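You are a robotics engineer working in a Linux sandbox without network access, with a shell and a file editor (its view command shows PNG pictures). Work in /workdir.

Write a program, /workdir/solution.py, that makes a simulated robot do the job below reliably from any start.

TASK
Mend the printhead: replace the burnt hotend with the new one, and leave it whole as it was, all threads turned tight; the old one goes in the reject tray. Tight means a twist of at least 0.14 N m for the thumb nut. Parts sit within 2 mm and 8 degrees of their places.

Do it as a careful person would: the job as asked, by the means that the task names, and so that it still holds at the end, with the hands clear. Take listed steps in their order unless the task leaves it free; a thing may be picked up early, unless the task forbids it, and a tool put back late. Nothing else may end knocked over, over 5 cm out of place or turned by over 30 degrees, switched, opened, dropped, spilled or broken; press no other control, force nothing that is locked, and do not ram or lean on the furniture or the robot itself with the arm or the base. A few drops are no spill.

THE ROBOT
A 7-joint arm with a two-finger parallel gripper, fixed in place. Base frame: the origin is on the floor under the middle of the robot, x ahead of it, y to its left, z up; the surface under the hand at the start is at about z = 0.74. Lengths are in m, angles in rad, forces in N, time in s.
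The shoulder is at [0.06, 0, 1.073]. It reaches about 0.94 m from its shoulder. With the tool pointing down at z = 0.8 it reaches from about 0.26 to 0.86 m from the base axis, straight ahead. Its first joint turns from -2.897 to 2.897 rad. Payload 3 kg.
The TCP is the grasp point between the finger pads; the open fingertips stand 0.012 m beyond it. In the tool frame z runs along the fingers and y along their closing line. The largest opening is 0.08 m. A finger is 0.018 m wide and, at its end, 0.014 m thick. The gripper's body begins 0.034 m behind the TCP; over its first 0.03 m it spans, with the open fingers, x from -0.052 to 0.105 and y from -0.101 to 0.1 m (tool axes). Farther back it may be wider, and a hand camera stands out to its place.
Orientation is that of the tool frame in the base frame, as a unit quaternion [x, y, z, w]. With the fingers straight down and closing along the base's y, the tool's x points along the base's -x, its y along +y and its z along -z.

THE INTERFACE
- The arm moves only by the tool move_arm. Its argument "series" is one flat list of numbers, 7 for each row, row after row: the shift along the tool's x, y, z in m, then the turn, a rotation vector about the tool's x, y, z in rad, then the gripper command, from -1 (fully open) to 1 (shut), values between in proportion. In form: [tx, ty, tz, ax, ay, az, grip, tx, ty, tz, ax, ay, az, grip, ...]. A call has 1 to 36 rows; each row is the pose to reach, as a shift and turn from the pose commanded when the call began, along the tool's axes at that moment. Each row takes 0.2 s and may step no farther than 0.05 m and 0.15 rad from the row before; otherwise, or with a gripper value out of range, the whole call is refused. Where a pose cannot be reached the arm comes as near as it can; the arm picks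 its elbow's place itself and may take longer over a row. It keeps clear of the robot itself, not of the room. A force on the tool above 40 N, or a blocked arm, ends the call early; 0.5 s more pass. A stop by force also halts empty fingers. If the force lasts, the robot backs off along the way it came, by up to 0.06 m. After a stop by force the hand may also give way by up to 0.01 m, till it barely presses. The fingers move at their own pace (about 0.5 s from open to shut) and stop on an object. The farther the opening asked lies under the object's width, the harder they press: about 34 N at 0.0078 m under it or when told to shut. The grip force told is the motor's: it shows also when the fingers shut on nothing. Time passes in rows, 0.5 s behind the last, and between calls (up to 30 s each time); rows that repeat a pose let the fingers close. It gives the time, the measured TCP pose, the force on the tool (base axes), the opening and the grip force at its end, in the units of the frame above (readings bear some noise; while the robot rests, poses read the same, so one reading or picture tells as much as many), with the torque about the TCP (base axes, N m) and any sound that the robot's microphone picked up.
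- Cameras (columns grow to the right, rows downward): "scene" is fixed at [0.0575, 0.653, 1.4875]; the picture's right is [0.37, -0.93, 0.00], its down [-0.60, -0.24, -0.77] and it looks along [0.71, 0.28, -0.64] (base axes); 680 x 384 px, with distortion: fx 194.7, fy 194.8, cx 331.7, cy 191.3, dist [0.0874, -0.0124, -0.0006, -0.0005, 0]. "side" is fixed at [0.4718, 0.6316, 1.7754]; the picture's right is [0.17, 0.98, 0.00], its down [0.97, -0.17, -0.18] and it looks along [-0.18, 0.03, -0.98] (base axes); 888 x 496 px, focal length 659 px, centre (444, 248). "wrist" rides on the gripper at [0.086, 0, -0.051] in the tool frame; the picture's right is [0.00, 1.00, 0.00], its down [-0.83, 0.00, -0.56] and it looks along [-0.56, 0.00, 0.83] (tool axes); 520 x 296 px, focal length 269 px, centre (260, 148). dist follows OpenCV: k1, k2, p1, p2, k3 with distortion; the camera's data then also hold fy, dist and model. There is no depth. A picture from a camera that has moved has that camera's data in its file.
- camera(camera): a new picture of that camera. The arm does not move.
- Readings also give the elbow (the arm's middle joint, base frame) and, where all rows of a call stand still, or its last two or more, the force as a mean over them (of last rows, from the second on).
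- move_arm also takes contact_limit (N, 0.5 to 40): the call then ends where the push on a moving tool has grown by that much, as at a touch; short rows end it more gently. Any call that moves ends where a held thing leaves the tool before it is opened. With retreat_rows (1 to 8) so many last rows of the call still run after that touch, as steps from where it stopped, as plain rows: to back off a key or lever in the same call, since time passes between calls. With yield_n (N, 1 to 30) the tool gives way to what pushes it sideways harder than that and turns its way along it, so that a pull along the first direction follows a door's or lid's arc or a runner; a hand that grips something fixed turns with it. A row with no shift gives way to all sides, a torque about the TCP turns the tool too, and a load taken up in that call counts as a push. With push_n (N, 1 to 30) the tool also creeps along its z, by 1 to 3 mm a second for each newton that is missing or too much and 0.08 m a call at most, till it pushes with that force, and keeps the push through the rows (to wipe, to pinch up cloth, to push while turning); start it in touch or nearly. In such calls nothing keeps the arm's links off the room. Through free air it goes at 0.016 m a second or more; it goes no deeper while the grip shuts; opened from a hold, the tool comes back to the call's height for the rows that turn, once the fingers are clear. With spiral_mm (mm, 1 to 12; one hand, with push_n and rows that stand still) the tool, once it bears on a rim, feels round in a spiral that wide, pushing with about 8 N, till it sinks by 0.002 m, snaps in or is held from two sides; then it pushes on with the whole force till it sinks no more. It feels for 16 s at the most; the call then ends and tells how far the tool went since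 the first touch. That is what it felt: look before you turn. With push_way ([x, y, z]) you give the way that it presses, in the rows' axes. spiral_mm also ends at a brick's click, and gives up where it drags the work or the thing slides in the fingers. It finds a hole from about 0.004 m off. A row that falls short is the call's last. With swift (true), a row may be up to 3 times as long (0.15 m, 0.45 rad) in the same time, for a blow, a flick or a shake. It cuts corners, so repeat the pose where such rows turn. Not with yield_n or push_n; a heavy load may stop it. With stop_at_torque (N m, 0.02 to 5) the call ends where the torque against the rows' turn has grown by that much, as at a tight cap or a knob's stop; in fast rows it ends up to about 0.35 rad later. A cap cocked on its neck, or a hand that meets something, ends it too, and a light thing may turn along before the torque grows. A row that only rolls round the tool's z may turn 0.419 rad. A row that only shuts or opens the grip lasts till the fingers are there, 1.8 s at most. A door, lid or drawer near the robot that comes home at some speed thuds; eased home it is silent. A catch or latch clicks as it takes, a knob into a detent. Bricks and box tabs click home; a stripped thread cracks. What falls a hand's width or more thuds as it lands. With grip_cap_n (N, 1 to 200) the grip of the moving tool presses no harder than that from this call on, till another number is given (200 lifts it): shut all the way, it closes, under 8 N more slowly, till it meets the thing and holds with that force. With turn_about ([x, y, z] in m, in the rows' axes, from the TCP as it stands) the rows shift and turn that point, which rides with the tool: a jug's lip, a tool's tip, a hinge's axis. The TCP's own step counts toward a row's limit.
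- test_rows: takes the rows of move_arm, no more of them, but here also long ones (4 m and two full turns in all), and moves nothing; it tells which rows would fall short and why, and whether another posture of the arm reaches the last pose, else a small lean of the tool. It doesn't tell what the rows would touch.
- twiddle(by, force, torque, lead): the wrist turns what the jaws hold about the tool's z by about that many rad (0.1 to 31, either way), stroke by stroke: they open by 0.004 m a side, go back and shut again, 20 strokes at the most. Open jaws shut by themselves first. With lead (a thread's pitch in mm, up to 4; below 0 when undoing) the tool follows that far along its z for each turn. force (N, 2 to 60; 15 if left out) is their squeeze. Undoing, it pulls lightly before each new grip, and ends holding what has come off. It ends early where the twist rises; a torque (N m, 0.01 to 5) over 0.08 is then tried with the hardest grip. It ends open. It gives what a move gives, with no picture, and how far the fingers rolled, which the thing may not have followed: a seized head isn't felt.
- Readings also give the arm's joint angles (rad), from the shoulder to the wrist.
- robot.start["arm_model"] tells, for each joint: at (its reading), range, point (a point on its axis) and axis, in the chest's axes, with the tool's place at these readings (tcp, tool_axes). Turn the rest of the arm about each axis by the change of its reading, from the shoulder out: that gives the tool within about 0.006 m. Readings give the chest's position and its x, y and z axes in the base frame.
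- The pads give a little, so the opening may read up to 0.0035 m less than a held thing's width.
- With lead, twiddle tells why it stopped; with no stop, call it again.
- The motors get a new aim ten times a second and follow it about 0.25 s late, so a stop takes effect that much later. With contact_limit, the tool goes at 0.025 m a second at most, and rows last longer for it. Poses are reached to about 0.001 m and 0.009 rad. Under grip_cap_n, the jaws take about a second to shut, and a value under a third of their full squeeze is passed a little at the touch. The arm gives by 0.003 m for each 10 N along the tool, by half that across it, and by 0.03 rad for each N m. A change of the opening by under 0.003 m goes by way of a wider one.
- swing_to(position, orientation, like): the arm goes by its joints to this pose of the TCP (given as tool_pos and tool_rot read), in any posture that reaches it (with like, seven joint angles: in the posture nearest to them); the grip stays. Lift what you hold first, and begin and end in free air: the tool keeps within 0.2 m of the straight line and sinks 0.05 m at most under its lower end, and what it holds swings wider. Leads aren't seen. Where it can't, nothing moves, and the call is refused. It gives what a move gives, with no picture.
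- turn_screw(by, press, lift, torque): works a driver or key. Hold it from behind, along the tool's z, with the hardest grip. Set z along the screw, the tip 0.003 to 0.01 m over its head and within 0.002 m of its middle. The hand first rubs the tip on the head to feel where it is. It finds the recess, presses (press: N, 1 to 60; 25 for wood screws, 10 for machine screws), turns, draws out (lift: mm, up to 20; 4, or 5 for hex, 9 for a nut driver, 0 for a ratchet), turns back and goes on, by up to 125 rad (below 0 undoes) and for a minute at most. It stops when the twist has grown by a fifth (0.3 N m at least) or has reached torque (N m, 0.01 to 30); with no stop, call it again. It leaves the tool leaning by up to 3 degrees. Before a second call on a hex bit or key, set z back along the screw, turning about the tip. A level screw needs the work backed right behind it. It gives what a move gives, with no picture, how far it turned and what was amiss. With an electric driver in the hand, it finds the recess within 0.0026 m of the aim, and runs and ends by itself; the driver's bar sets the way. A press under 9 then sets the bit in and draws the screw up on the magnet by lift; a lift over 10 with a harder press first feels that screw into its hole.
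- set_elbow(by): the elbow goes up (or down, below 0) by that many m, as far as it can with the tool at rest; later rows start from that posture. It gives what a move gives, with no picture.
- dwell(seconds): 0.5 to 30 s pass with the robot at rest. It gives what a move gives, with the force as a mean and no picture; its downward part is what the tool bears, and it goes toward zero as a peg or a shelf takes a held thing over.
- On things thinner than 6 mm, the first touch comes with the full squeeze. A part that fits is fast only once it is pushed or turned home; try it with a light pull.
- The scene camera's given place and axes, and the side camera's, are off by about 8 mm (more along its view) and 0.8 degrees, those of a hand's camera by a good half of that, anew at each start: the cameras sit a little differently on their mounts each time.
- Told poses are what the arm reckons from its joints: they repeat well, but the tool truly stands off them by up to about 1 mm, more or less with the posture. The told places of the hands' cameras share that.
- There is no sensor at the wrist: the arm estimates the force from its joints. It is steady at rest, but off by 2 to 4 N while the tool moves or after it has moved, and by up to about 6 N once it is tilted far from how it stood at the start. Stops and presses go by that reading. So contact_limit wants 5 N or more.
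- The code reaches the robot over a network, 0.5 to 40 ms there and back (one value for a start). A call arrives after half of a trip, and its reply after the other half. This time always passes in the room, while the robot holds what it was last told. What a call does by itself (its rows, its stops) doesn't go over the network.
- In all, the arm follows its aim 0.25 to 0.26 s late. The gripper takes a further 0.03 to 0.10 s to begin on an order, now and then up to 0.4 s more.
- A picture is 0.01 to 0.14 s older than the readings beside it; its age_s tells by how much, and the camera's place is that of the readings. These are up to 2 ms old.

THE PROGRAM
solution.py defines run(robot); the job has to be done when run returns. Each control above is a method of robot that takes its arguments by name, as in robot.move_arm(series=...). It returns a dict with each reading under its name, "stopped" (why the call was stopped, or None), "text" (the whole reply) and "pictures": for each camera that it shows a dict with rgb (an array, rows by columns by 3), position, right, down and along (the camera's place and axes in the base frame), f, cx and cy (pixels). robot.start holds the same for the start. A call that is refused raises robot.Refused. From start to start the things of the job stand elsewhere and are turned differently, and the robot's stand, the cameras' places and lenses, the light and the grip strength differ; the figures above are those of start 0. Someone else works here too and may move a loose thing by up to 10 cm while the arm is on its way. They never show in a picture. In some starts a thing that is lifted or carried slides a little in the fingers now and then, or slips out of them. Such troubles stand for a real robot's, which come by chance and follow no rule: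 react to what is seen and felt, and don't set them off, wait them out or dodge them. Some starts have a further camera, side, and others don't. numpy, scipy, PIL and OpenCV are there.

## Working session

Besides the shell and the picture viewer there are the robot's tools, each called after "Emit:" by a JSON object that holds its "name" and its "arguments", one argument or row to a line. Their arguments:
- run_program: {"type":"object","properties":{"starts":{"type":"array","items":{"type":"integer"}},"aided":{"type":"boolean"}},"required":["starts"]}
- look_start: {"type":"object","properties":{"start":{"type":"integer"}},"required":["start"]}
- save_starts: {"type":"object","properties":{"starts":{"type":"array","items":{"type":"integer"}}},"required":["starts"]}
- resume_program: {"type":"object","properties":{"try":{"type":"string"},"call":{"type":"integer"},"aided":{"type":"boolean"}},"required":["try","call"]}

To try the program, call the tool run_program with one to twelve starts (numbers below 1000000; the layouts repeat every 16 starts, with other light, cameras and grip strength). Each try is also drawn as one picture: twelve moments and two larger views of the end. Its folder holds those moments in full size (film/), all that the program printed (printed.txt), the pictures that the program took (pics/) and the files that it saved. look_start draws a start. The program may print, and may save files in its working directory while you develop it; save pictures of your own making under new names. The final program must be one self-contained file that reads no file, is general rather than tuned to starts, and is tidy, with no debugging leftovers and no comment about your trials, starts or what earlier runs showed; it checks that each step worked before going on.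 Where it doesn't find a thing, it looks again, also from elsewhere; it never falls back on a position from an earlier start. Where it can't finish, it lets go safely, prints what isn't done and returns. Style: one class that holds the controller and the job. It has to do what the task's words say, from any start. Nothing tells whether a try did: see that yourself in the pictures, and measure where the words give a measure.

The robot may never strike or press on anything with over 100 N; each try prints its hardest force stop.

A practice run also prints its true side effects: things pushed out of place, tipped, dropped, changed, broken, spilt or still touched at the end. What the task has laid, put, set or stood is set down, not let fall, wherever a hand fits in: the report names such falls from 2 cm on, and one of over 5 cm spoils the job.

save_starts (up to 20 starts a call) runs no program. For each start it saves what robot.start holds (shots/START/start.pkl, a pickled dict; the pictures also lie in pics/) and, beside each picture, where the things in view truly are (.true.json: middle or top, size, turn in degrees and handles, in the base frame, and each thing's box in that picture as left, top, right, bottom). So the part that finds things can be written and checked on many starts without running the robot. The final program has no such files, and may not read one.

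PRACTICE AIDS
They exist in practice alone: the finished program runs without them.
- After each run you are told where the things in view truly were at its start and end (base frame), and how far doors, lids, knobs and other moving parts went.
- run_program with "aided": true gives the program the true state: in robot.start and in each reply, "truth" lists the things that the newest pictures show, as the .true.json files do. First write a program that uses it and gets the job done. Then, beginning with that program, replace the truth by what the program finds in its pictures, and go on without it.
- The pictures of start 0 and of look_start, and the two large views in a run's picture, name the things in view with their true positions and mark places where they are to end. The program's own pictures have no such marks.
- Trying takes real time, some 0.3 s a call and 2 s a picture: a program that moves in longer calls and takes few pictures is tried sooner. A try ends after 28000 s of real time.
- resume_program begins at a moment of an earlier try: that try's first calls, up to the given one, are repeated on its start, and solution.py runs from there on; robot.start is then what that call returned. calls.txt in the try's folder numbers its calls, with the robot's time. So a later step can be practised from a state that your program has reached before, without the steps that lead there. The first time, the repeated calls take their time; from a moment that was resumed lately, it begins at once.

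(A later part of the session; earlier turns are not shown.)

```bash
cd /workdir && ls && wc -l src/*.py dev/rec.py && cat build.sh && cat dev/rec.py
```

```text
build.sh
dev
final.py
mont.py
pics
runs
shots
solution.py
src
src_v1
start0
util.py
  529 src/a_vision.py
  279 src/b_plan.py
  743 src/c_job.py
   74 dev/rec.py
 1625 total
#!/bin/bash
cd /workdir
cat src/a_vision.py src/b_plan.py src/c_job.py > final.py
if [ "$1" = final ]; then cp final.py solution.py; else cat final.py dev/rec.py > solution.py; fi
python3 -c "import solution"


# ======== development recorder (not part of the final program) ========
import pickle as _pickle, traceback as _tb, time as _time, zlib as _zlib
_out=[None]
def _p(*a):
    if _out[0] is None: _out[0]=open('trace.txt','w')
    print(*a,file=_out[0],flush=True)
def _f(v):
    if isinstance(v,np.ndarray) and v.shape==(4,4):
        H=_job[0].head if _job[0] is not None and _job[0].head is not None else np.eye(4); L=inverse(H)@v
        if L[2,2]<-0.6: return 'tool(%s yaw %.1f lean %.1f)'%((L[:3,3]*1000).round(1).tolist(),np.degrees(heading(L@DOWN)),np.degrees(lean_of(L)))
        return 'pose(%s zxy %s)'%((L[:3,3]*1000).round(1).tolist(),Rotation.from_matrix(L[:3,:3]).as_euler('ZXY',degrees=True).round(1).tolist())
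    if isinstance(v,Record):
        if hasattr(v,'name'): return v.name
        if hasattr(v,'tool'): return 'G(%s w%.1f c%.2f %s)'%(_f(v.tool),getattr(v,'width',0)*1000,v.cost,getattr(v,'usual',''))
        return '.'
    if isinstance(v,(float,np.floating)): return '%.4g'%v
    if isinstance(v,tuple): return '('+', '.join(map(_f,v))+')'
    if isinstance(v,np.ndarray) and v.size<10: return str(v.round(4).tolist())
    if isinstance(v,(list,np.ndarray)): return '[%d]'%len(v)
    return str(v)[:40]
_job=[None]; _depth=[0]; _n=[0,0]
def _wrap(fn,name,pre,args=True):
    def w(*a,**k):
        s=', '.join(_f(x) for x in a if x is not _job[0]) if args else ''
        if pre: _p('  '*_depth[0]+f'> {name}({s}) call {_n[0]}')
        _depth[0]+=1
        try: r=fn(*a,**k)
        except Exception as e:
            _p('  '*(_depth[0]-1)+f'! {name}: {e}'); raise
        finally: _depth[0]-=1
        if not pre or r is not None:
            extra=''
            if name in('feel','aim'):
                e=inverse(_job[0].head)[:3,:3]@(_job[0].measured()-a[1])[:3,3]*1000
                extra=f' err {e.round(2).tolist()} {np.degrees(angle_between(_job[0].measured(),a[1])):.2f} F {_job[0].reading["contact_force"]}'
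            if name=='inspect':
                L=_job[0].grasp.in_hand; extra=f' in_hand {(L[:3,3]*1000).round(2).tolist()} {(Rotation.from_matrix(L[:3,:3]@DOWN[:3,:3]).as_euler("xyz",degrees=True)).round(1).tolist()}'
            _p('  '*_depth[0]+f'{name}({s if not pre else ""}) = {_f(r)}{extra}'+(f' pic {_n[1]-1}' if name in('look','inspect','confirm') else ''))
        return r
    return w
def _trace():
    for n in 'survey take_off discard fit fetch pick take_hold set_down insert press_home unscrew tighten locate measure touch_top calibrate find_tray nut_rise find_head withdraw'.split():
        if hasattr(PrintheadRepair,n): setattr(PrintheadRepair,n,_wrap(getattr(PrintheadRepair,n),n,True))
    for n in 'feel aim shut look plan_grasp plan_placing confirm inspect stroke_range lies_in_tray'.split():
        if hasattr(PrintheadRepair,n): setattr(PrintheadRepair,n,_wrap(getattr(PrintheadRepair,n),n,False))
    g=globals(); r0=g['refine']; g['agreement']=_wrap(g['agreement'],'agreement',False,False); rec=g['recognise']; bf=g['best_fit']; rt=_wrap(r0,'refine',False,False)
    def quiet(fn):
        def w(*a,**k):
            old=g['refine'],g['best_fit']; g['refine'],g['best_fit']=r0,bf
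            try: return fn(*a,**k)
            finally: g['refine'],g['best_fit']=old
        return w
    g['recognise']=_wrap(quiet(rec),'recognise',False); g['best_fit']=_wrap(quiet(bf),'best_fit',False,False); g['refine']=rt
class _Rec:
    def __init__(s,r): s._r=r; s.Refused=r.Refused; s.start=r.start; s.log=[('start',{},r.start)]
    def __getattr__(s,n):
        def f(**k):
            try: o=getattr(s._r,n)(**k)
            except s.Refused as e: s.log.append((n,k,str(e))); raise
            s.log.append((n,k,o)); _n[0]+=1; _n[1]+=n=='camera'
            known=('time','tool_pos','tool_rot','contact_force','moment','width','gripper_force','joint','elbow','chest','stops so','mean force')
            x=[l for l in o['text'].split('\n') if l and not l.startswith(known) and "row's line" not in l]
            if x and n!='camera': _p('  '*_depth[0]+f'# {n} call {_n[0]} t {o.get("time")} w {o.get("width")} {x}')
            return o
        return f
def run(robot):
    _trace(); r=_Rec(robot); _job[0]=PrintheadRepair(r)
    try: _job[0].run()
    except Exception: print(_tb.format_exc()); _p(_tb.format_exc())
    finally:
        _p('end time',_job[0].reading.get('time'),'head',_job[0].head[:3,3] if _job[0].head is not None else None,'corr',(_job[0].correction[:3,3]*1000).round(1))
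        if not getattr(robot,'replay',False): _pickle.dump(r.log,open('log.pkl','wb'))
```

```bash
cd /workdir && cat src/a_vision.py
```

```text
"""Mends the printhead: takes it apart, swaps the burnt hotend for the new one and builds it up again.

Things are found by fitting solid models to the wrist camera's pictures. Grasps, views and
places are chosen against a height map of the bench. Poses are 4 x 4 matrices in the base frame.
"""
from itertools import product
from types import SimpleNamespace as Record

import cv2
import numpy as np
from scipy import ndimage
from scipy.optimize import least_squares
from scipy.spatial.transform import Rotation

MM = 0.001
DEG = np.pi / 180
OTHER, WOOD, TEAL, RED, ORANGE, BLACK, STEEL = range(7)


# ---------------------------------------------------------------- poses

def pose(position=(0, 0, 0), turn=(0, 0, 0)):
    matrix = np.eye(4)
    matrix[:3, :3] = cv2.Rodrigues(np.asarray(turn, float))[0]
    matrix[:3, 3] = position
    return matrix


def inverse(matrix):
    result = np.eye(4)
    result[:3, :3] = matrix[:3, :3].T
    result[:3, 3] = -matrix[:3, :3].T @ matrix[:3, 3]
    return result


def apply(matrix, points):
    return np.asarray(points, float) @ matrix[:3, :3].T + matrix[:3, 3]


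def shifted(matrix, shift):
    return pose(shift) @ matrix


def nudged(matrix, step):
    """The pose moved in its own axes by three shifts in mm and three turns in degrees."""
    return matrix @ pose(np.multiply(step[:3], MM), np.multiply(step[3:], DEG))


def unit(vectors):
    return vectors / (np.linalg.norm(vectors, axis=-1, keepdims=True) + 1e-12)


def heading(matrix):
    return np.arctan2(matrix[1, 0] - matrix[0, 1], matrix[0, 0] + matrix[1, 1])


def distance(first, second):
    return np.linalg.norm(first[:3, 3] - second[:3, 3])


def angle_between(first, second):
    return np.arccos(np.clip((np.trace(first[:3, :3].T @ second[:3, :3]) - 1) / 2, -1, 1))


# ---------------------------------------------------------------- solid models, sizes in mm

def prism(outline, low, high, colour, axis=2, rims=(True, True), creases=True, flare=0.0):
    """A convex solid. Each edge is a row of: its two ends, and the normals of its two faces."""
    outline = np.asarray(outline, float)
    count = len(outline)
    bottom = np.c_[outline, np.full(count, low)] * MM
    top = np.c_[outline, np.full(count, high)] * MM
    bottom[outline[:, 1] > 0, 1] += flare * MM
    side = unit(np.cross(np.roll(bottom, -1, 0) - bottom, top - bottom))
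    up = np.tile([0, 0, 1.0], (count, 1))
    edges = [np.stack([bottom, top, side, np.roll(side, 1, 0)], 1)]
    for wanted, rim, normal in zip(rims, (bottom, top), (-up, up)):
        if wanted:
            edges.append(np.stack([rim, np.roll(rim, -1, 0), side, normal], 1))
    edges = np.concatenate(edges)
    order = np.roll([0, 1, 2], axis + 1)
    return Record(corners=np.r_[bottom, top][:, order], colour=colour, edges=edges[:, :, order],
                  sharp=(np.arange(len(edges)) >= count) | creases,
                  normals=np.r_[side, -up[:1], up[:1]][:, order],
                  levels=np.r_[(side * bottom).sum(1), -low * MM, high * MM])


def box(x, y, z, colour, **options):
    (x0, x1), (y0, y1) = sorted(x), sorted(y)
    return prism([(x0, y0), (x1, y0), (x1, y1), (x0, y1)], *z, colour, **options)


def cut_box(half_x, half_y, cut, z, colour, **options):
    x, y = half_x, half_y
    outline = [(cut - x, -y), (x - cut, -y), (x, cut - y), (x, y - cut),
               (x - cut, y), (cut - x, y), (-x, y - cut), (-x, cut - y)]
    return prism(outline, *z, colour, **options)


def rod(centre, radius, span, colour, sides=16, **options):
    angles = np.arange(sides) * 2 * np.pi / sides
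    outline = np.add(centre, radius * np.c_[np.cos(angles), np.sin(angles)])
    return prism(outline, *span, colour, creases=False, **options)


def moved(solid, matrix):
    edges = solid.edges @ matrix[:3, :3].T
    edges[:, :2] += matrix[:3, 3]
    normals = solid.normals @ matrix[:3, :3].T
    return Record(corners=apply(matrix, solid.corners), colour=solid.colour, edges=edges, sharp=solid.sharp,
                  normals=normals, levels=solid.levels + normals @ matrix[:3, 3])


def build(solids, spacing=1.5):
    """A model made of solids, with points sampled along its edges."""
    edges = np.concatenate([solid.edges for solid in solids])
    along = edges[:, 1] - edges[:, 0]
    length = np.linalg.norm(along, axis=1)
    counts = np.where(length < 0.3 * MM, 0, np.maximum(1, np.round(length / (spacing * MM)))).astype(int)
    index = np.repeat(np.arange(len(edges)), counts)
    share = np.concatenate([(np.arange(count) + 0.5) / max(count, 1) for count in counts])
    corners = np.concatenate([solid.corners for solid in solids])
    return Record(solids=solids, points=edges[index, 0] + along[index] * share[:, None],
                  tangents=unit(along)[index], faces=edges[index, 2:],
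                  sharp=np.concatenate([solid.sharp for solid in solids])[index],
                  corners=corners, middle=(corners.min(0) + corners.max(0)) / 2,
                  normals=np.concatenate([solid.normals for solid in solids]),
                  levels=np.concatenate([solid.levels for solid in solids]),
                  starts=np.cumsum([0] + [len(solid.levels) for solid in solids[:-1]]))


TOP = dict(rims=(False, True))
SIDES = (1, -1)
STUDS = [(35, -23), (-35, 23)]
FAN_PINS = list(product((16, -16), repeat=2))

NEST = build(
    [box((-52, 52), (-53, 47), (0, 19), STEEL, **TOP), box((-74, 74), (-13, 8), (0, 4.5), STEEL, **TOP),
     box((-44, 44), (-40, 38), (19, 22), BLACK), box((-10.2, 10.2), (-24.8, -16.3), (22, 27.6), BLACK),
     box((-6.2, 6.2), (18.6, 23.4), (22, 29.6), BLACK)]
    + [rod(stud, 6.5, (22, 42), BLACK, **TOP) for stud in STUDS]
    + [rod(stud, 2.5, (42, 57), OTHER, 12, **TOP) for stud in STUDS]
    + [rod((x, y - 7), 3.1, (22, 47.3), BLACK, 12, **TOP) for x, y in FAN_PINS]
    + [rod((x, y - 7), 1.5, (47.3, 54), BLACK, 8, **TOP) for x, y in FAN_PINS]
    + [box((9 * s, 22 * s), (15.2, 26.8), (22, 36.8), BLACK) for s in SIDES]
    + [rod((16 * s, 21), 1.9, (36.8, 47.4), BLACK, 8, **TOP) for s in SIDES]
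    + [box((10.7 * s, 12.6 * s), (-20, -15.3), (22, 33), BLACK) for s in SIDES]
    + [box((6.2 * s, 9 * s), (18.6, 23.4), (22, 36), BLACK) for s in SIDES])
NUT = build([rod((0, 0), 6.5, (0, 17.5), ORANGE), rod((0, 0), 10.7, (17.5, 28.5), BLACK, 24),
             rod((0, 0), 2.7, (28.4, 28.5), OTHER, 12, **TOP)], 1.0)
COWL = build(
    [cut_box(26.4, 36.9, 6.5, (0, 19), TEAL)] + [rod(stud, 7.4, (0, 4.4), TEAL) for stud in STUDS]
    + [box((-17, 17), (6.2 * k - 1.5, 6.2 * k + 1.5), (18.9, 19), OTHER, **TOP) for k in range(-4, 5)])
FAN = build(
    [cut_box(19.8, 19.8, 1.5, (0, 10), BLACK, creases=False), rod((0, 0), 18, (-0.05, 10.05), OTHER, 32),
     rod((0, 0), 7.7, (10, 10.1), OTHER, 24, **TOP)]
    + [rod(pin, 1.9, (-0.05, 10.05), OTHER, 8) for pin in FAN_PINS], 1.0)
CLAMP = build(
    [box((-9, 9), (-5.9, 5.9), (5.5, 13), ORANGE, creases=False)]
    + [box((9 * s, 21.9 * s), (-5.9, 5.9), (0, 13), ORANGE) for s in SIDES]
    + [rod((16 * s, 0), 2.7, (0, 13), OTHER, 12) for s in SIDES], 1.0)
NEW_HOTEND = build(
    [box((-10, 10), (-25.8, -15), (-7.8, 7.8), STEEL), rod((0, 0), 1.5, (-32, -29), ORANGE, 8, axis=1)]
    + [rod((0, 0), radius, span, colour, 24, axis=1) for radius, span, colour in (
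        (3.7, (-29, -25.8), ORANGE), (11, (-12, 13), RED), (8, (13, 18.2), RED), (6, (18.2, 24.1), RED),
        (8, (24.1, 28.2), RED), (4, (28.2, 30.2), BLACK))], 1.0)
BURNT_HOTEND = build([Record(**{**vars(solid), "colour": BLACK}) for solid in NEW_HOTEND.solids], 1.0)
TRAY = build(
    [box((-57, 57), (-39.5, 39.5), (0, 4), RED, rims=(False, False), creases=False)]
    + [box((57 * s, 60 * s), (-39.5, 39.5), (3, 25), RED, creases=False, **TOP) for s in SIDES]
    + [box((-57, 57), (39.5 * s, 42.5 * s), (3, 25), RED, creases=False, **TOP) for s in SIDES], 3.0)
BOARD = build(
    [box((-58, 58), (-48, 48), (0, 10), WOOD)]
    + [box((11 * s, 47 * s), (-13, -9), (10, 14), WOOD) for s in SIDES]
    + [box((x0 * s, x1 * s), (27.5, 31.5), (10, top), WOOD)
       for s in SIDES for x0, x1, top in ((11, 22, 24), (22, 36, 18), (36, 47, 24))], 2.5)
FINGER = build([box((-9, 9), (0, 14), (-34, 11.5), OTHER, flare=18), box((-11, 11), (0, 40), (-40, -12), OTHER)])


# ---------------------------------------------------------------- pictures

def classify(image):
    """Labels each pixel by its colour, taken relative to the wood of the bench."""
    logs = np.log(image + 4)
    redness, blueness, light = logs[..., 0] - logs[..., 1], logs[..., 2] - logs[..., 1], logs.mean(2)
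    woody = (redness > 0.08) & (redness < 0.4) & (blueness < -0.15) & (blueness > -0.55) & (light > 3.9)
    if woody.any():
        redness = redness - np.median(redness[woody]) + 0.19
        blueness = blueness - np.median(blueness[woody]) - 0.30
        light = light - np.median(light[woody])
    rules = [(TEAL, (redness < -0.17) & (blueness > -0.3)),
             (ORANGE, ((redness > 0.45) & (blueness < -0.5)) | (blueness < -0.65)),
             (RED, (redness > 0.5) | ((redness > 0.33) & (blueness > -0.12))),
             (WOOD, (redness > 0.07) & (blueness < -0.14) & (light > -0.95)),
             (BLACK, light < -0.55)]
    return np.select([rule for _, rule in rules], [label for label, _ in rules], STEEL).astype(np.uint8)


def edge_maps(image):
    """How near each pixel is to an edge, for four directions of the edge's normal."""
    light = cv2.GaussianBlur(np.log(image + 20), (0, 0), 0.7)
    across, down = (cv2.Sobel(light, cv2.CV_32F, *order) / 8 for order in ((1, 0), (0, 1)))
    maps = []
    for angle in np.arange(4) * np.pi / 4:
        cos, sin = float(np.cos(angle)), float(np.sin(angle))
        strength = np.abs(cos * across + sin * down).mean(2) - np.abs(cos * down - sin * across).mean(2)
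        maps.append(cv2.GaussianBlur(np.clip(strength / 0.03 - 0.3, 0, 1), (0, 0), 1.0))
    return np.array(maps)


def direction_bins(normals):
    return np.round(np.arctan2(normals[:, 1], normals[:, 0]) / (np.pi / 4)).astype(int) % 4


def make_view(picture, correction, fingers=()):
    told = pose(picture["position"])
    told[:3, :3] = Rotation.from_matrix(np.c_[picture["right"], picture["down"], picture["along"]]).as_matrix()
    image = cv2.GaussianBlur(picture["rgb"].astype(np.float32), (0, 0), 0.6)
    return Record(told=told, pose=told @ correction, focal=picture["f"], image=image, fingers=list(fingers),
                  centre=np.array([picture["cx"], picture["cy"]]) - 0.5, labels=classify(image),
                  edges=edge_maps(image))


def corrected(view, correction):
    return Record(**{**vars(view), "pose": view.told @ correction})


def project(view, points):
    local = (points - view.pose[:3, 3]) @ view.pose[:3, :3]
    return view.centre + view.focal * local[..., :2] / np.maximum(local[..., 2:], 0.005)


def ray(view, pixel):
    return unit((pixel - view.centre) / view.focal @ view.pose[:3, :2].T + view.pose[:3, 2])


def at_height(view, pixel, height):
    direction = ray(view, pixel)
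    return view.pose[:3, 3] + direction * (height - view.pose[2, 3]) / min(direction[2], -0.05)


def in_picture(view, pixels, border=0):
    size = np.array(view.labels.shape[::-1])
    return ((pixels >= border) & (pixels <= size - 1 - border)).all(-1)


def cast(model, origins, directions):
    """For rays in the model's frame: the way to each face's plane, and into and out of each solid."""
    rate = directions @ model.normals.T + 1e-12
    ways = (model.levels - origins @ model.normals.T - 0.15 * MM) / rate
    enter = np.maximum.reduceat(np.where(rate < 0, ways, 0), model.starts, axis=1)
    leave = np.minimum.reduceat(np.where(rate > 0, ways, 9), model.starts, axis=1)
    return ways, np.maximum(enter, 0), leave


def hidden(model, placed, points, eye):
    """Which of the points the model hides from the eye."""
    points, eye = apply(inverse(placed), points), apply(inverse(placed), eye)
    _, enter, leave = cast(model, points, unit(eye - points))
    return (leave > enter).any(1)


def visible_edges(view, model, placed, others=()):
    """The model's edge points that show in the view, with their pixels and the edges' normals there."""
    eye = view.pose[:3, 3]
    towards = unit(apply(inverse(placed), eye) - model.points)
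    first, second = (model.faces * towards[:, None]).sum(2).T
    points = apply(placed, model.points)
    pixels = project(view, points)
    shown = (first * second < 0) | (model.sharp & (np.minimum(first, second) > 0.15))
    index = np.flatnonzero(shown & in_picture(view, pixels, 3))
    for other in [(model, placed), *others]:
        index = index[~hidden(*other, points[index], eye)]
    ahead = project(view, apply(placed, model.points[index] + 0.1 * MM * model.tangents[index]))
    return model.points[index], pixels[index], unit(ahead - pixels[index])[:, ::-1] * [1, -1]


def match_edges(view, model, placed, others, reach):
    """Looks across each visible edge, up to reach pixels far, for the edge in the picture."""
    points, pixels, normals = visible_edges(view, model, placed, [*others, *view.fingers])
    if not len(points):
        return Record(points=points, pixels=pixels, normals=normals, weights=np.zeros(0))
    steps = np.arange(-reach - 1.5, reach + 1.6, 0.5)
    profile = 0
    for side in (-1, 0, 1):
        grid = (pixels + side * normals[:, ::-1] * [1, -1])[:, None] + normals[:, None] * steps[:, None]
        profile = profile + cv2.remap(view.image, grid.astype(np.float32), None, cv2.INTER_LINEAR,
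                                      borderMode=cv2.BORDER_REPLICATE) / 3
    slope = np.linalg.norm(profile[:, 2:] - profile[:, :-2], axis=2)
    contrast = slope / (profile[:, 1:-1].mean(2) + 25)
    peak = (slope[:, 1:-1] >= slope[:, 2:]) & (slope[:, 1:-1] > slope[:, :-2])
    merit = peak * np.minimum(contrast[:, 1:-1], 0.35) * np.exp(-0.5 * (steps[2:-2] / (0.75 * reach)) ** 2)
    rows, best, found = np.arange(len(points)), merit.argmax(1) + 1, merit.max(1) > 0
    before, middle, after = (slope[rows, best + k] for k in (-1, 0, 1))
    offset = steps[best + 1] + found * 0.25 * (before - after) / np.minimum(before - 2 * middle + after, -1e-6)
    return Record(points=points, pixels=pixels + normals * offset[:, None], normals=normals,
                  weights=found * np.clip((contrast[rows, best] - 0.05) / 0.15, 0, 1))


def adjust(scene, doubt, reaches):
    """Fits unknowns to the pictures' edges; scene(unknowns) lists (view, model, pose, things in the way).

    doubt is the spread expected of each unknown. Returns the unknowns and the share of edges found.
    """
    doubt = np.asarray(doubt, float)
    state = np.zeros(len(doubt))

    def misses(scaled):
        return np.concatenate([
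            ((project(view, apply(placed, edges.points)) - edges.pixels) * edges.normals).sum(1)
            for (view, _, placed, _), edges in zip(scene(scaled * doubt), found)])

    for reach in reaches:
        found = [match_edges(*link, reach) for link in scene(state * doubt)]
        weights = np.concatenate([edges.weights for edges in found])
        if len(weights) < 12:
            return state * doubt, 0.0
        for _ in range(2):
            miss = misses(state)
            slopes = np.stack([misses(state + step) - miss for step in 1e-3 * np.eye(len(state))], 1) / 1e-3
            trust = weights / (1 + (miss / max(0.4, reach / 4)) ** 2)
            state = state - np.linalg.solve(slopes.T @ (slopes * trust[:, None]) + np.eye(len(state)),
                                            slopes.T @ (trust * miss) + state)
    return state * doubt, float(np.mean(np.minimum(2 * weights, 1) * (np.abs(misses(state)) < 1)))


def refine(views, model, placed, doubt, others=(), reaches=(4, 3, 2, 1.5), axes=None):
    """The pose that fits the views best, and the share of edges found.

    doubt holds three shifts in mm and three turns in degrees, along the base's axes or the given ones.
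    """
    axes = pose(apply(placed, model.middle)) if axes is None else axes

    def trial(step):
        return nudged(axes, step) @ inverse(axes) @ placed

    step, support = adjust(lambda step: [(view, model, trial(step), others) for view in views], doubt, reaches)
    return trial(step), support


def slid(view, model, placed, others, play):
    """The pose moved across the view, by up to play pixels, to where most of its edges are met."""
    _, pixels, normals = visible_edges(view, model, placed, [*others, *view.fingers])
    shifts = np.array(list(product(range(-play, play + 1), repeat=2)))
    cells = np.round(pixels).astype(int)[:, None] + shifts + play
    edges = np.pad(view.edges, ((0, 0), (play, play), (play, play)))
    met = edges[direction_bins(normals)[:, None], cells[..., 1], cells[..., 0]].sum(0)
    best = shifts[np.argmax(met - 0.02 * np.linalg.norm(shifts, axis=1))]
    middle = apply(placed, model.middle)
    return shifted(placed, at_height(view, project(view, middle) + best, middle[2]) - middle)


def best_fit(view, model, starts, doubt, others=(), play=6):
    """Refines each of several starting poses in one view, and returns the best with its support."""
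    fits = [refine([view], model, slid(view, model, start, others, play), doubt, others) for start in starts]
    return max(fits, key=lambda fit: fit[1])


def steadied(view, model, placed, before, fixed=None):
    """The fitted pose moved along the line of sight, where one view tells little, back towards the one before.

    With fixed, it is the move along that direction that is taken back.
    """
    middle = apply(placed, model.middle)
    sight = unit(middle - view.pose[:3, 3])
    fixed = sight if fixed is None else fixed
    drift = (middle - apply(before, model.middle)) @ fixed / (sight @ fixed)
    return shifted(placed, -sight * np.clip(drift, -2.5 * MM, 2.5 * MM))


def paint(view, model, placed, canvas, origin=0, label=None):
    """Draws the model's colours, or one label for all of it, on the canvas."""
    solids = [(apply(placed, solid.corners), label or solid.colour) for solid in model.solids]
    solids.sort(key=lambda solid: solid[0][:, 2].max())
    for corners, colour in solids:
        if colour != OTHER and ((corners - view.pose[:3, 3]) @ view.pose[:3, 2]).min() > 0.005:
            hull = cv2.convexHull(np.round((project(view, corners) - origin) * 8).astype(np.int32))
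            cv2.fillConvexPoly(canvas, hull, int(colour), shift=3)
    return canvas


def silhouettes(view, things, grow=0):
    canvas = np.zeros_like(view.labels)
    for thing in things:
        paint(view, *thing, canvas, label=1)
    return cv2.dilate(canvas, np.ones((2 * grow + 1,) * 2, np.uint8)) > 0


def unexplained(view, others):
    """The view's labels without the fingers, and without what the other things account for."""
    labels = np.where(silhouettes(view, view.fingers, 5), OTHER, view.labels).astype(np.uint8)
    for other in others:
        expected = paint(view, *other, np.zeros_like(labels))
        for colour in set(np.unique(expected)) - {OTHER, WOOD}:
            near = cv2.dilate((expected == colour).astype(np.uint8), np.ones((7, 7), np.uint8)) > 0
            labels[near & ((labels == colour) | (colour == TEAL))] = OTHER
    return labels


def template(view, model, placed, colour, origin, size):
    """What the model would show: for each colour, the pixels that should and should not have it."""
    drawn = paint(view, model, placed, np.zeros((size, size), np.uint8), origin)
    inside = (drawn > 0).astype(np.uint8)
    ring = cv2.dilate(inside, np.ones((9, 9), np.uint8)) - cv2.dilate(inside, np.ones((3, 3), np.uint8))
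    layers = {label: (drawn == label).astype(np.float32) for label in set(np.unique(drawn)) - {OTHER}}
    layers[colour] = layers.get(colour, 0) - ring.astype(np.float32)
    layers[WOOD] = -inside.astype(np.float32)
    return layers, max(int(inside.sum()), 1)


def edge_template(view, model, placed, origin, size):
    _, pixels, normals = visible_edges(view, model, placed)
    cells = np.clip(np.round(pixels - origin).astype(int), 0, size - 1)
    layers = np.zeros((4, size, size), np.float32)
    layers[direction_bins(normals), cells[:, 1], cells[:, 0]] = 1
    return dict(enumerate(layers)), max(len(cells), 1)


def colour_maps(labels):
    maps = {label: (labels == label).astype(np.float32) for label in range(WOOD, STEEL + 1)}
    maps[BLACK] += 0.5 * maps[STEEL]
    return maps


def likeness(view, maps, model, colour, placed, anchor, play):
    """How well the model's template matches the maps at best, and at which pixel near the anchor.

    With no colour given, the maps and the template are those of edges.
    """
    reach = np.abs(project(view, apply(placed, model.corners)) - anchor).max()
    half = int(min(reach, 250)) + 6
    size = 2 * half + 1
    if colour is None:
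        layers, area = edge_template(view, model, placed, anchor - half, size)
    else:
        layers, area = template(view, model, placed, colour, anchor - half, size)
    window = np.array([[1, 0, half + play - anchor[0]], [0, 1, half + play - anchor[1]]], float)
    scores = sum(cv2.matchTemplate(cv2.warpAffine(maps[key], window, (size + 2 * play,) * 2, flags=cv2.INTER_NEAREST),
                                   layer, cv2.TM_CCORR) for key, layer in layers.items())
    _, score, _, corner = cv2.minMaxLoc(scores)
    return score / area, anchor + corner - play


def pixel_of(view, point):
    return np.round(project(view, point)).astype(int)


def agreement(view, thing, placed, others):
    """How well the view's colours bear out that the thing stands at this pose, from -1 to 1."""
    maps, anchor = colour_maps(unexplained(view, others)), pixel_of(view, apply(placed, thing.model.middle))
    return likeness(view, maps, thing.model, thing.colour, placed, anchor, 1)[0]


def blotchiness(view, model, poses):
    """For each pose, how unevenly coloured the model's faces would be in the view; 1 for the most even."""
    covered = silhouettes(view, [(model, placed) for placed in poses], 2) & ~silhouettes(view, view.fingers, 3)
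    colours, rays = np.log(view.image[covered] + 10), ray(view, np.argwhere(covered)[:, ::-1])
    spreads = []
    for back in map(inverse, poses):
        ways, enter, leave = cast(model, apply(back, view.pose[:3, 3]), rays @ back[:3, :3].T)
        depth = np.where(leave > enter, enter, 9).min(1, keepdims=True)
        faces = np.where(depth[:, 0] < 9, np.abs(ways - depth).argmin(1), -1)
        spreads.append(1e-6 + sum(colours[faces == face].var(0).sum() * np.mean(faces == face)
                                  for face in np.unique(faces)))
    return np.array(spreads) / min(spreads)


def matches(view, maps, model, colour, middle, anchors, rests, play):
    """Each rest moved to where it matches best near each anchor, with its score, the likeliest first."""
    results = []
    for anchor, rest in product(anchors, rests):
        centre = apply(rest, middle)
        placed = shifted(rest, at_height(view, anchor, centre[2]) - centre)
        score, pixel = likeness(view, maps, model, colour, placed, anchor, play)
        results.append((score, shifted(rest, at_height(view, pixel, centre[2]) - centre)))
    return sorted(results, key=lambda result: -result[0])


def search(view, thing, rests, others, near, within):
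    """Poses at which the thing may stand: coloured things are told by their colours, wooden ones by their edges."""
    labels = unexplained(view, others)
    if thing.colour == WOOD:
        maps = view.edges * cv2.erode((labels == WOOD).astype(np.uint8), np.ones((7, 7), np.uint8))
        colour, evidence = None, maps.sum(0)
    else:
        maps = colour_maps(labels)
        colour, evidence = thing.colour, (labels == thing.colour).astype(np.float32)
    core = np.concatenate([solid.corners for solid in thing.model.solids if solid.colour == thing.colour])
    middle = (core.min(0) + core.max(0)) / 2
    height = apply(rests[0], middle)[2]
    scale = view.focal / np.linalg.norm(at_height(view, view.centre, height) - view.pose[:3, 3])
    spread = 0.35 * scale * np.linalg.norm(core - middle, axis=1).max()
    blobs = cv2.GaussianBlur(evidence, (0, 0), spread) - 0.8 * cv2.GaussianBlur(evidence, (0, 0), 2.5 * spread)
    peaks = np.argwhere((blobs == ndimage.maximum_filter(blobs, int(2 * spread) + 3)) & (blobs > 0.01))[:, ::-1]
    anchors = [pixel for pixel in sorted(peaks, key=lambda pixel: -blobs[pixel[1], pixel[0]])
               if near is None or np.linalg.norm(at_height(view, pixel, height)[:2] - near[:2]) < within]
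    return matches(view, maps, thing.model, colour, middle, anchors[:4], rests, int(1.6 * spread) + 3)


def recognise(view, thing, rests, others=(), near=None, within=np.inf):
    """The best supported of the likeliest poses, with a merit of up to 2; no pose where nothing fits.

    rests lists the poses to try, apart from the place on the bench.
    """
    best = (0.0, None)
    for score, start in search(view, thing, rests, others, near, within)[:6]:
        placed, support = best_fit(view, thing.model, [start], (5, 5, 1, 1, 1, 6), others, 3)
        if score > 0.2 and support > 0.35 and score + support > best[0]:
            best = (score + support, placed)
    return best


def recognise_near(view, thing, rests, others, near, within):
    """The pose of a thing near that point; a black one may show against black by its outline alone."""
    merit, placed = recognise(view, thing, rests, others, near, within)
    if thing.colour == BLACK and merit < 1.0:
        found = matches(view, view.edges, thing.model, None, thing.model.middle, [pixel_of(view, near)], rests, 50)
        outline, support = best_fit(view, thing.model, [start for _, start in found[:12]], (5, 5, 3, 6, 6, 6), (), 3)
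        if support > max(0.6, merit - 0.3):
            return outline
    return placed


def crossing(views, points):
    """Where the lines of sight to the points, one for each view, come closest to each other."""
    eyes = [view.pose[:3, 3] for view in views]
    planes = [np.eye(3) - np.outer(*[unit(point - eye)] * 2) for eye, point in zip(eyes, points)]
    weak = 1e-3 * np.eye(3)
    return np.linalg.solve(sum(planes) + weak, sum(p @ eye for p, eye in zip(planes, eyes)) + weak @ points[0])
```

```bash
cd /workdir && cat src/b_plan.py
```

```text
# ---------------------------------------------------------------- the arm and the hand

BENCH = 0.74
SHOULDER = np.array([0.06, 0.0, 1.073])
LONGEST = 0.715
WRIST_ROLL = (-3.35, 1.8)
TIP = 12.7 * MM
WIDEST = 0.08
DOWN = pose(turn=(0, np.pi, 0))
HALF_TURN = pose(turn=(0, 0, np.pi))
CAMERA = np.array([0.086, 0.0, -0.05])
SIGHT = np.array([-0.56, 0.0, 0.83])


def grid(*spans):
    return np.stack(np.meshgrid(*spans), -1).reshape(-1, len(spans))


def ring(radius, z):
    return [(radius * np.cos(a), radius * np.sin(a), z) for a in np.arange(0, 2 * np.pi, 0.2)]


HAND = MM * np.concatenate(
    [grid(np.linspace(-33, 33, 9), np.linspace(-103, 103, 25), [-34]),
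     grid([-33, 33], np.linspace(-103, 103, 9), [-65, -100]), grid([-52], [-30, 0, 30], [-45, -100]),
     grid(np.linspace(40, 106, 9), np.linspace(-18, 18, 5), [-34]), grid([106], [-18, 18], [-75]),
     ring(90, -130), ring(90, -210)])


def finger_points(width, opening):
    """Points on the fingers' lower faces, over their whole way from the opening to the width."""
    across = np.linspace(-9 * MM, 9 * MM, 7)
    ends = grid(across, np.linspace(width / 2, opening / 2 + 14 * MM, 8), [TIP])
    backs = grid(across, [opening / 2 + 14 * MM], np.linspace(-0.034, TIP, 9))
    backs[:, 1] += 0.4 * (TIP - backs[:, 2])
    finger = np.r_[ends, backs]
    return np.r_[finger, finger * [1, -1, 1]]


def tool_pose(state):
    """The pose for a state: position, yaw about the vertical, and tilt about the tool's x and y."""
    return pose(state[:3], (0, 0, state[3])) @ DOWN @ pose(turn=(state[4], state[5], 0))


def path_through(tools):
    """Closely spaced poses on the way through these."""
    states = [tool_state(tool) for tool in tools]
    return [tool_pose(state) for start, end in zip(states, states[1:]) for state in np.linspace(
        start, end, int(np.linalg.norm(end[:3] - start[:3]) / 0.01 + np.linalg.norm(end[3:] - start[3:]) / 0.1) + 2)]


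def wrist_of(tool):
    return tool[:3, 3] - 0.207 * tool[:3, 2] - SHOULDER


def bearing_of(tool):
    wrist = wrist_of(tool)
    return np.arctan2(wrist[1], wrist[0])


def wrist_roll(tool):
    middle = np.mean(WRIST_ROLL)
    return middle + (bearing_of(tool) - heading(tool @ DOWN) - middle + np.pi) % (2 * np.pi) - np.pi


def tool_state(tool):
    yaw = bearing_of(tool) - wrist_roll(tool)
    tilt = cv2.Rodrigues((DOWN @ pose(turn=(0, 0, -yaw)) @ tool)[:3, :3].copy())[0].ravel()
    return np.r_[tool[:3, 3], yaw, tilt[:2]]


def stretch_of(tool):
    """How far the arm has to stretch from its shoulder to its wrist."""
    wrist = wrist_of(tool)
    along = wrist @ tool[:3, 2]
    return np.hypot(along, np.linalg.norm(wrist - along * tool[:3, 2]) - 0.088)


def reachable(tool, limit=LONGEST):
    return (stretch_of(tool) < limit and np.hypot(*wrist_of(tool)[:2]) > 0.3
            and WRIST_ROLL[0] < wrist_roll(tool) < WRIST_ROLL[1])


def drawn_in(tool):
    """The pose moved towards the robot, to where the hand can take any turn."""
    outward = (tool[:3, 3] - SHOULDER) * [1, 1, 0]
    return shifted(tool, -unit(outward) * max(0.0, np.linalg.norm(outward) - 0.6))


def lean_of(tool):
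    return np.arccos(np.clip(-tool[2, 2], -1, 1))


def backed(tool, length):
    return tool @ pose((0, 0, -length))


def raised(tool, height):
    return shifted(tool, (0, 0, height))


# ---------------------------------------------------------------- the height map, in the head's frame

MAP_X = np.arange(-450, 450) * MM
MAP_Y = np.arange(-400, 350) * MM


def map_cells(points):
    columns = np.clip(np.round((points[..., 0] - MAP_X[0]) / MM).astype(int), 0, len(MAP_X) - 1)
    rows = np.clip(np.round((points[..., 1] - MAP_Y[0]) / MM).astype(int), 0, len(MAP_Y) - 1)
    return rows, columns


def disc(radius):
    return cv2.getStructuringElement(cv2.MORPH_ELLIPSE, (2 * radius + 1,) * 2)


def chart_bench(views, head, things):
    """Heights of all but the known things: none on bare wood, a slope for the leaflet, a step elsewhere."""
    points = apply(head, grid(MAP_X, MAP_Y, [0.0])).reshape(len(MAP_Y), len(MAP_X), 3)
    bare = np.zeros(points.shape[:2], bool)
    paper = np.zeros_like(bare)
    for view in views:
        known, covered = silhouettes(view, things, 4), silhouettes(view, view.fingers, 5)
        wood = cv2.morphologyEx(((view.labels == WOOD) | known).astype(np.uint8), cv2.MORPH_CLOSE, disc(1))
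        sheet = cv2.morphologyEx(((view.labels == STEEL) & ~known & ~covered).astype(np.uint8),
                                 cv2.MORPH_OPEN, disc(3))
        pixels = project(view, points).astype(np.float32)
        bare |= cv2.remap(cv2.erode(wood * ~covered, disc(1)), pixels, None, cv2.INTER_NEAREST) > 0
        paper |= cv2.remap(sheet, pixels, None, cv2.INTER_NEAREST) > 0
    behind = np.maximum.accumulate(paper & (MAP_Y > 0.03)[:, None], axis=0).astype(np.uint8)
    behind = cv2.morphologyEx(behind, cv2.MORPH_CLOSE, np.ones((1, 121), np.uint8))
    return np.maximum(~bare * 0.028, np.minimum(2 * MM * behind.cumsum(0), 0.28)).astype(np.float32)


def add_things(bench, head, things):
    heights = np.zeros_like(bench)
    solids = [apply(inverse(head) @ placed, solid.corners) for model, placed in things for solid in model.solids]
    for corners in sorted(solids, key=lambda corners: corners[:, 2].max()):
        hull = cv2.convexHull(np.stack(map_cells(corners)[::-1], 1).astype(np.int32))
        cv2.fillConvexPoly(heights, hull, float(corners[:, 2].max()))
    heights = np.maximum(heights, bench)
    return Record(back=inverse(head), exact=heights, tight=cv2.dilate(heights, disc(1)),
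                  snug=cv2.dilate(heights, disc(3)), wide=cv2.dilate(heights, disc(5)))


def gap(ground, heights, tool, points):
    """The least height of the tool's points above one of the ground's maps."""
    local = apply(ground.back @ tool, points)
    return (local[:, 2] - heights[map_cells(local)]).min()


# ---------------------------------------------------------------- the parts and the ways to hold them

THREAD_PITCH = 0.8 * MM
THREAD_LENGTH = 4.9 * MM
TIGHT = 0.28


def turns(axis, count, whole=2 * np.pi):
    return [pose(turn=np.eye(3)[axis] * whole * k / count) for k in range(count)]


def pinch(centre, axis, width, depths, flat=True, cost=0.0):
    """A way to grip, in mm: where, the closing line, and how far beyond that point the fingertips may go."""
    return Record(centre=np.multiply(centre, MM), axis=np.asarray(axis, float), width=width * MM,
                  depths=np.multiply(depths, MM), flat=flat, cost=cost)


def round_pinches(centre, axis, width, depths, cost=0.0):
    return [pinch(centre, turn[:3, 0], width, depths, False, cost) for turn in turns(axis, 24, np.pi)]


def make_part(name, model, colour, seat, grip, width, squeeze, entry, pinches, lies, twins,
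              across=np.pi / 2, short=0.0, shallower=0.0, spins=1, rolls=False):
    """A part of the head, in mm.

    grip is where the fingertips go on it, and across the hand's yaw there; in the head they stay
    shallower by so much. It meets its guides entry above its seat, and is let go short above it.
    lies are the ways that it may lie, and twins the turns that leave its shape the same.
    """
    tool = pose(np.multiply(grip, MM) + [0, 0, TIP], (0, 0, across)) @ DOWN
    return Record(name=name, model=model, colour=colour, seat=pose(np.multiply(seat, MM)), grip=tool,
                  width=width * MM, squeeze=squeeze, entry=entry * MM, short=short * MM,
                  shallower=shallower * MM, pinches=pinches, lies=lies, twins=twins, spins=turns(2, spins),
                  rolls=rolls, placed=None, seated=False, sure=False)


def make_parts():
    x, y, z = np.eye(3)
    nuts = [make_part(name, NUT, BLACK, (*stud, 46.4), (0, 0, 16.8), 21.4, 20, 10.6,
                      round_pinches((0, 0, 23), 2, 21.4, (6, 3)),
                      [np.eye(4), pose(turn=77 * DEG * x), pose(turn=np.pi * x)], turns(2, 12),
                      short=THREAD_LENGTH / MM, spins=12)
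            for name, stud in zip(("front thumb nut", "rear thumb nut"), STUDS)]
    cowl = make_part("cowl", COWL, TEAL, (0, 0, 42), (0, 0, 5.3), 52.8, 20, 15,
                     [pinch((0, offset, 9.5), x, 52.8, (4, 0), cost=abs(offset) / 10) for offset in (0, 5, -5)],
                     turns(0, 2), turns(2, 2))
    fan = make_part("fan", FAN, BLACK, (0, -7, 47.3), (0, 0, 2.5), 39.6, 18, 6.7,
                    [pinch((0, 0, 5), axis, width, (2.5, 0)) for axis, width in ((x, 39.6), (y, 39.6), (z, 10))],
                    turns(0, 2), turns(2, 4))
    clamp = make_part("clamp", CLAMP, ORANGE, (0, 21, 37), (2.5, 0, 8), 11.8, 18, 10.4,
                      [pinch((0, 0, 6.5), x, 43.8, (3, 0, -3))]
                      + [pinch((offset, 0, 6.5), axis, width, (3, 0, -3), cost=abs(offset) / 30)
                         for offset in (2.5, 15, -15) for axis, width in ((y, 11.8), (z, 13))],
                      turns(0, 4), turns(2, 2), across=0.0, short=2.8, shallower=2.4)
    holds = [pinch((0, -0.9, 0), y, 62.2, (5, 2.5, -4.3), cost=0.6)]
    holds += [pinch((0, offset, 0), axis, width, (3, 0), cost=cost)
              for offset, cost in ((-21.5, 0.4), (-26.5, 0.8)) for axis, width in ((x, 20), (z, 15.6))]
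    for offset, width in ((-5, 22), (3, 22), (10, 22), (16, 22), (23.5, 16)):
        holds += round_pinches((0, offset, 0), 1, width, (4, 2.5), abs(offset + 5) / 30)
    burnt, new = (make_part(name, model, colour, (0, 0, 36), (0, -5, -3.2), 22, 32, 6, holds,
                            turns(1, 6, np.pi), turns(1, 2), rolls=True)
                  for name, model, colour in (("burnt hotend", BURNT_HOTEND, BLACK), ("new hotend", NEW_HOTEND, RED)))
    return nuts, cowl, fan, clamp, burnt, new


def rests_of(model, lies, floors, count=24):
    """The model in each of its lies, at several yaws, with its lowest point on each floor."""
    turned = [spin @ lie for lie in lies for spin in turns(2, count)]
    return [raised(rest, floor - apply(rest, model.corners)[:, 2].min()) for floor in floors for rest in turned]


def usual_grasps(part):
    """The grips in which the part can go into the head or come out of it."""
    lift = part.shallower if part.seated else 0.0
    grips = [spin @ raised(part.grip, lift) @ flip for spin in part.spins for flip in (np.eye(4), HALF_TURN)]
    return [Record(tool=part.placed @ grip, in_hand=inverse(grip), width=part.width,
                   opening=opening_for(part.width), cost=0.0, usual=True) for grip in grips]


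def other_grasps(part):
    """Any grips on the part where it lies, the most promising first; it is taken to turn square to the pads."""
    ways = []
    for hold in part.pinches:
        axis = part.placed[:3, :3] @ hold.axis
        lines = [axis] if abs(axis[2]) < 0.27 else []
        if hold.flat and 0.05 < abs(axis[2]) < 0.5:
            lines.append(unit(axis * [1, 1, 0]))
        skews = (0, 6, -6, 12, -12) if hold.width > 0.03 else (0, 12, -12, 24, -24)
        ways += [(hold.cost + 0.5 * rank + 0.02 * abs(pitch) + 0.04 * abs(skew) + 0.1 * abs(slide) + (6 - play) / 6,
                  hold, axis, line, skew * DEG, sign, pitch * DEG, slide * MM, depth, play * MM)
                 for line, skew, sign, pitch, slide, (rank, depth), play in product(
                     lines, skews, SIDES, (-20, -10, 0, 12, 24, 32, 40, 47), (0, 4, -4) if hold.flat else (0,),
                     enumerate(hold.depths), (5.5, 3))]
    for cost, hold, axis, line, skew, sign, pitch, slide, depth, play in sorted(ways, key=lambda way: way[0]):
        centre, line = apply(part.placed, hold.centre), apply(pose(turn=(0, 0, skew)), line)
        tool, along = pose(centre), unit(line * line[2] - [0, 0, 1])
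        tool[:3, :3] = np.c_[np.cross(sign * line, along), sign * line, along]
        tool = tool @ pose(turn=(0, pitch, 0))
        tool = tool @ pose((slide, 0, depth - TIP + hold.width / 2 * abs(axis @ tool[:3, 2])))
        if abs(slide) + hold.width / 2 * abs(axis @ tool[:3, 0]) > 9 * MM or not reachable(tool):
            continue
        x, y, z = apply(inverse(tool) @ part.placed, part.model.points).T
        between = y[(np.abs(x) < 10.5 * MM) & (z < TIP)]
        if len(between) and np.ptp(between) + 2 * play < WIDEST:
            tool = tool @ pose((0, (between.min() + between.max()) / 2, 0))
            squared = pose(centre, np.cross(axis, line)) @ pose(-centre) @ part.placed
            yield Record(tool=tool, in_hand=inverse(tool) @ squared, width=min(hold.width, np.ptp(between)),
                         opening=np.ptp(between) + 2 * play, cost=cost, usual=False)


TILTS = grid(np.arange(-15, 16, 5), np.arange(-20, 46, 5)) * DEG
UPWARDS = np.array([tool_pose([0, 0, 0, 0, *tilt])[2, :3] for tilt in TILTS])


def stance_costs(part, grasp):
    """For each tilt of the hand, how badly it suits to set the part down upright; endless where it can't."""
    bottom = (apply(grasp.in_hand, part.model.corners) @ UPWARDS.T).min(0)
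    fingers = (finger_points(grasp.width, grasp.width + 0.01) @ UPWARDS.T).min(0)
    clear = (fingers > bottom + 1.5 * MM) & ((HAND @ UPWARDS.T).min(0) > bottom + 5 * MM)
    upright = np.max([UPWARDS @ (grasp.in_hand @ twin)[:3, 2] for twin in part.twins], axis=0)
    return np.where(clear, 6 * np.arccos(np.clip(upright, -1, 1)) + np.linalg.norm(TILTS, axis=1), np.inf)


def opening_for(width):
    return min(width + 0.011, WIDEST)
```

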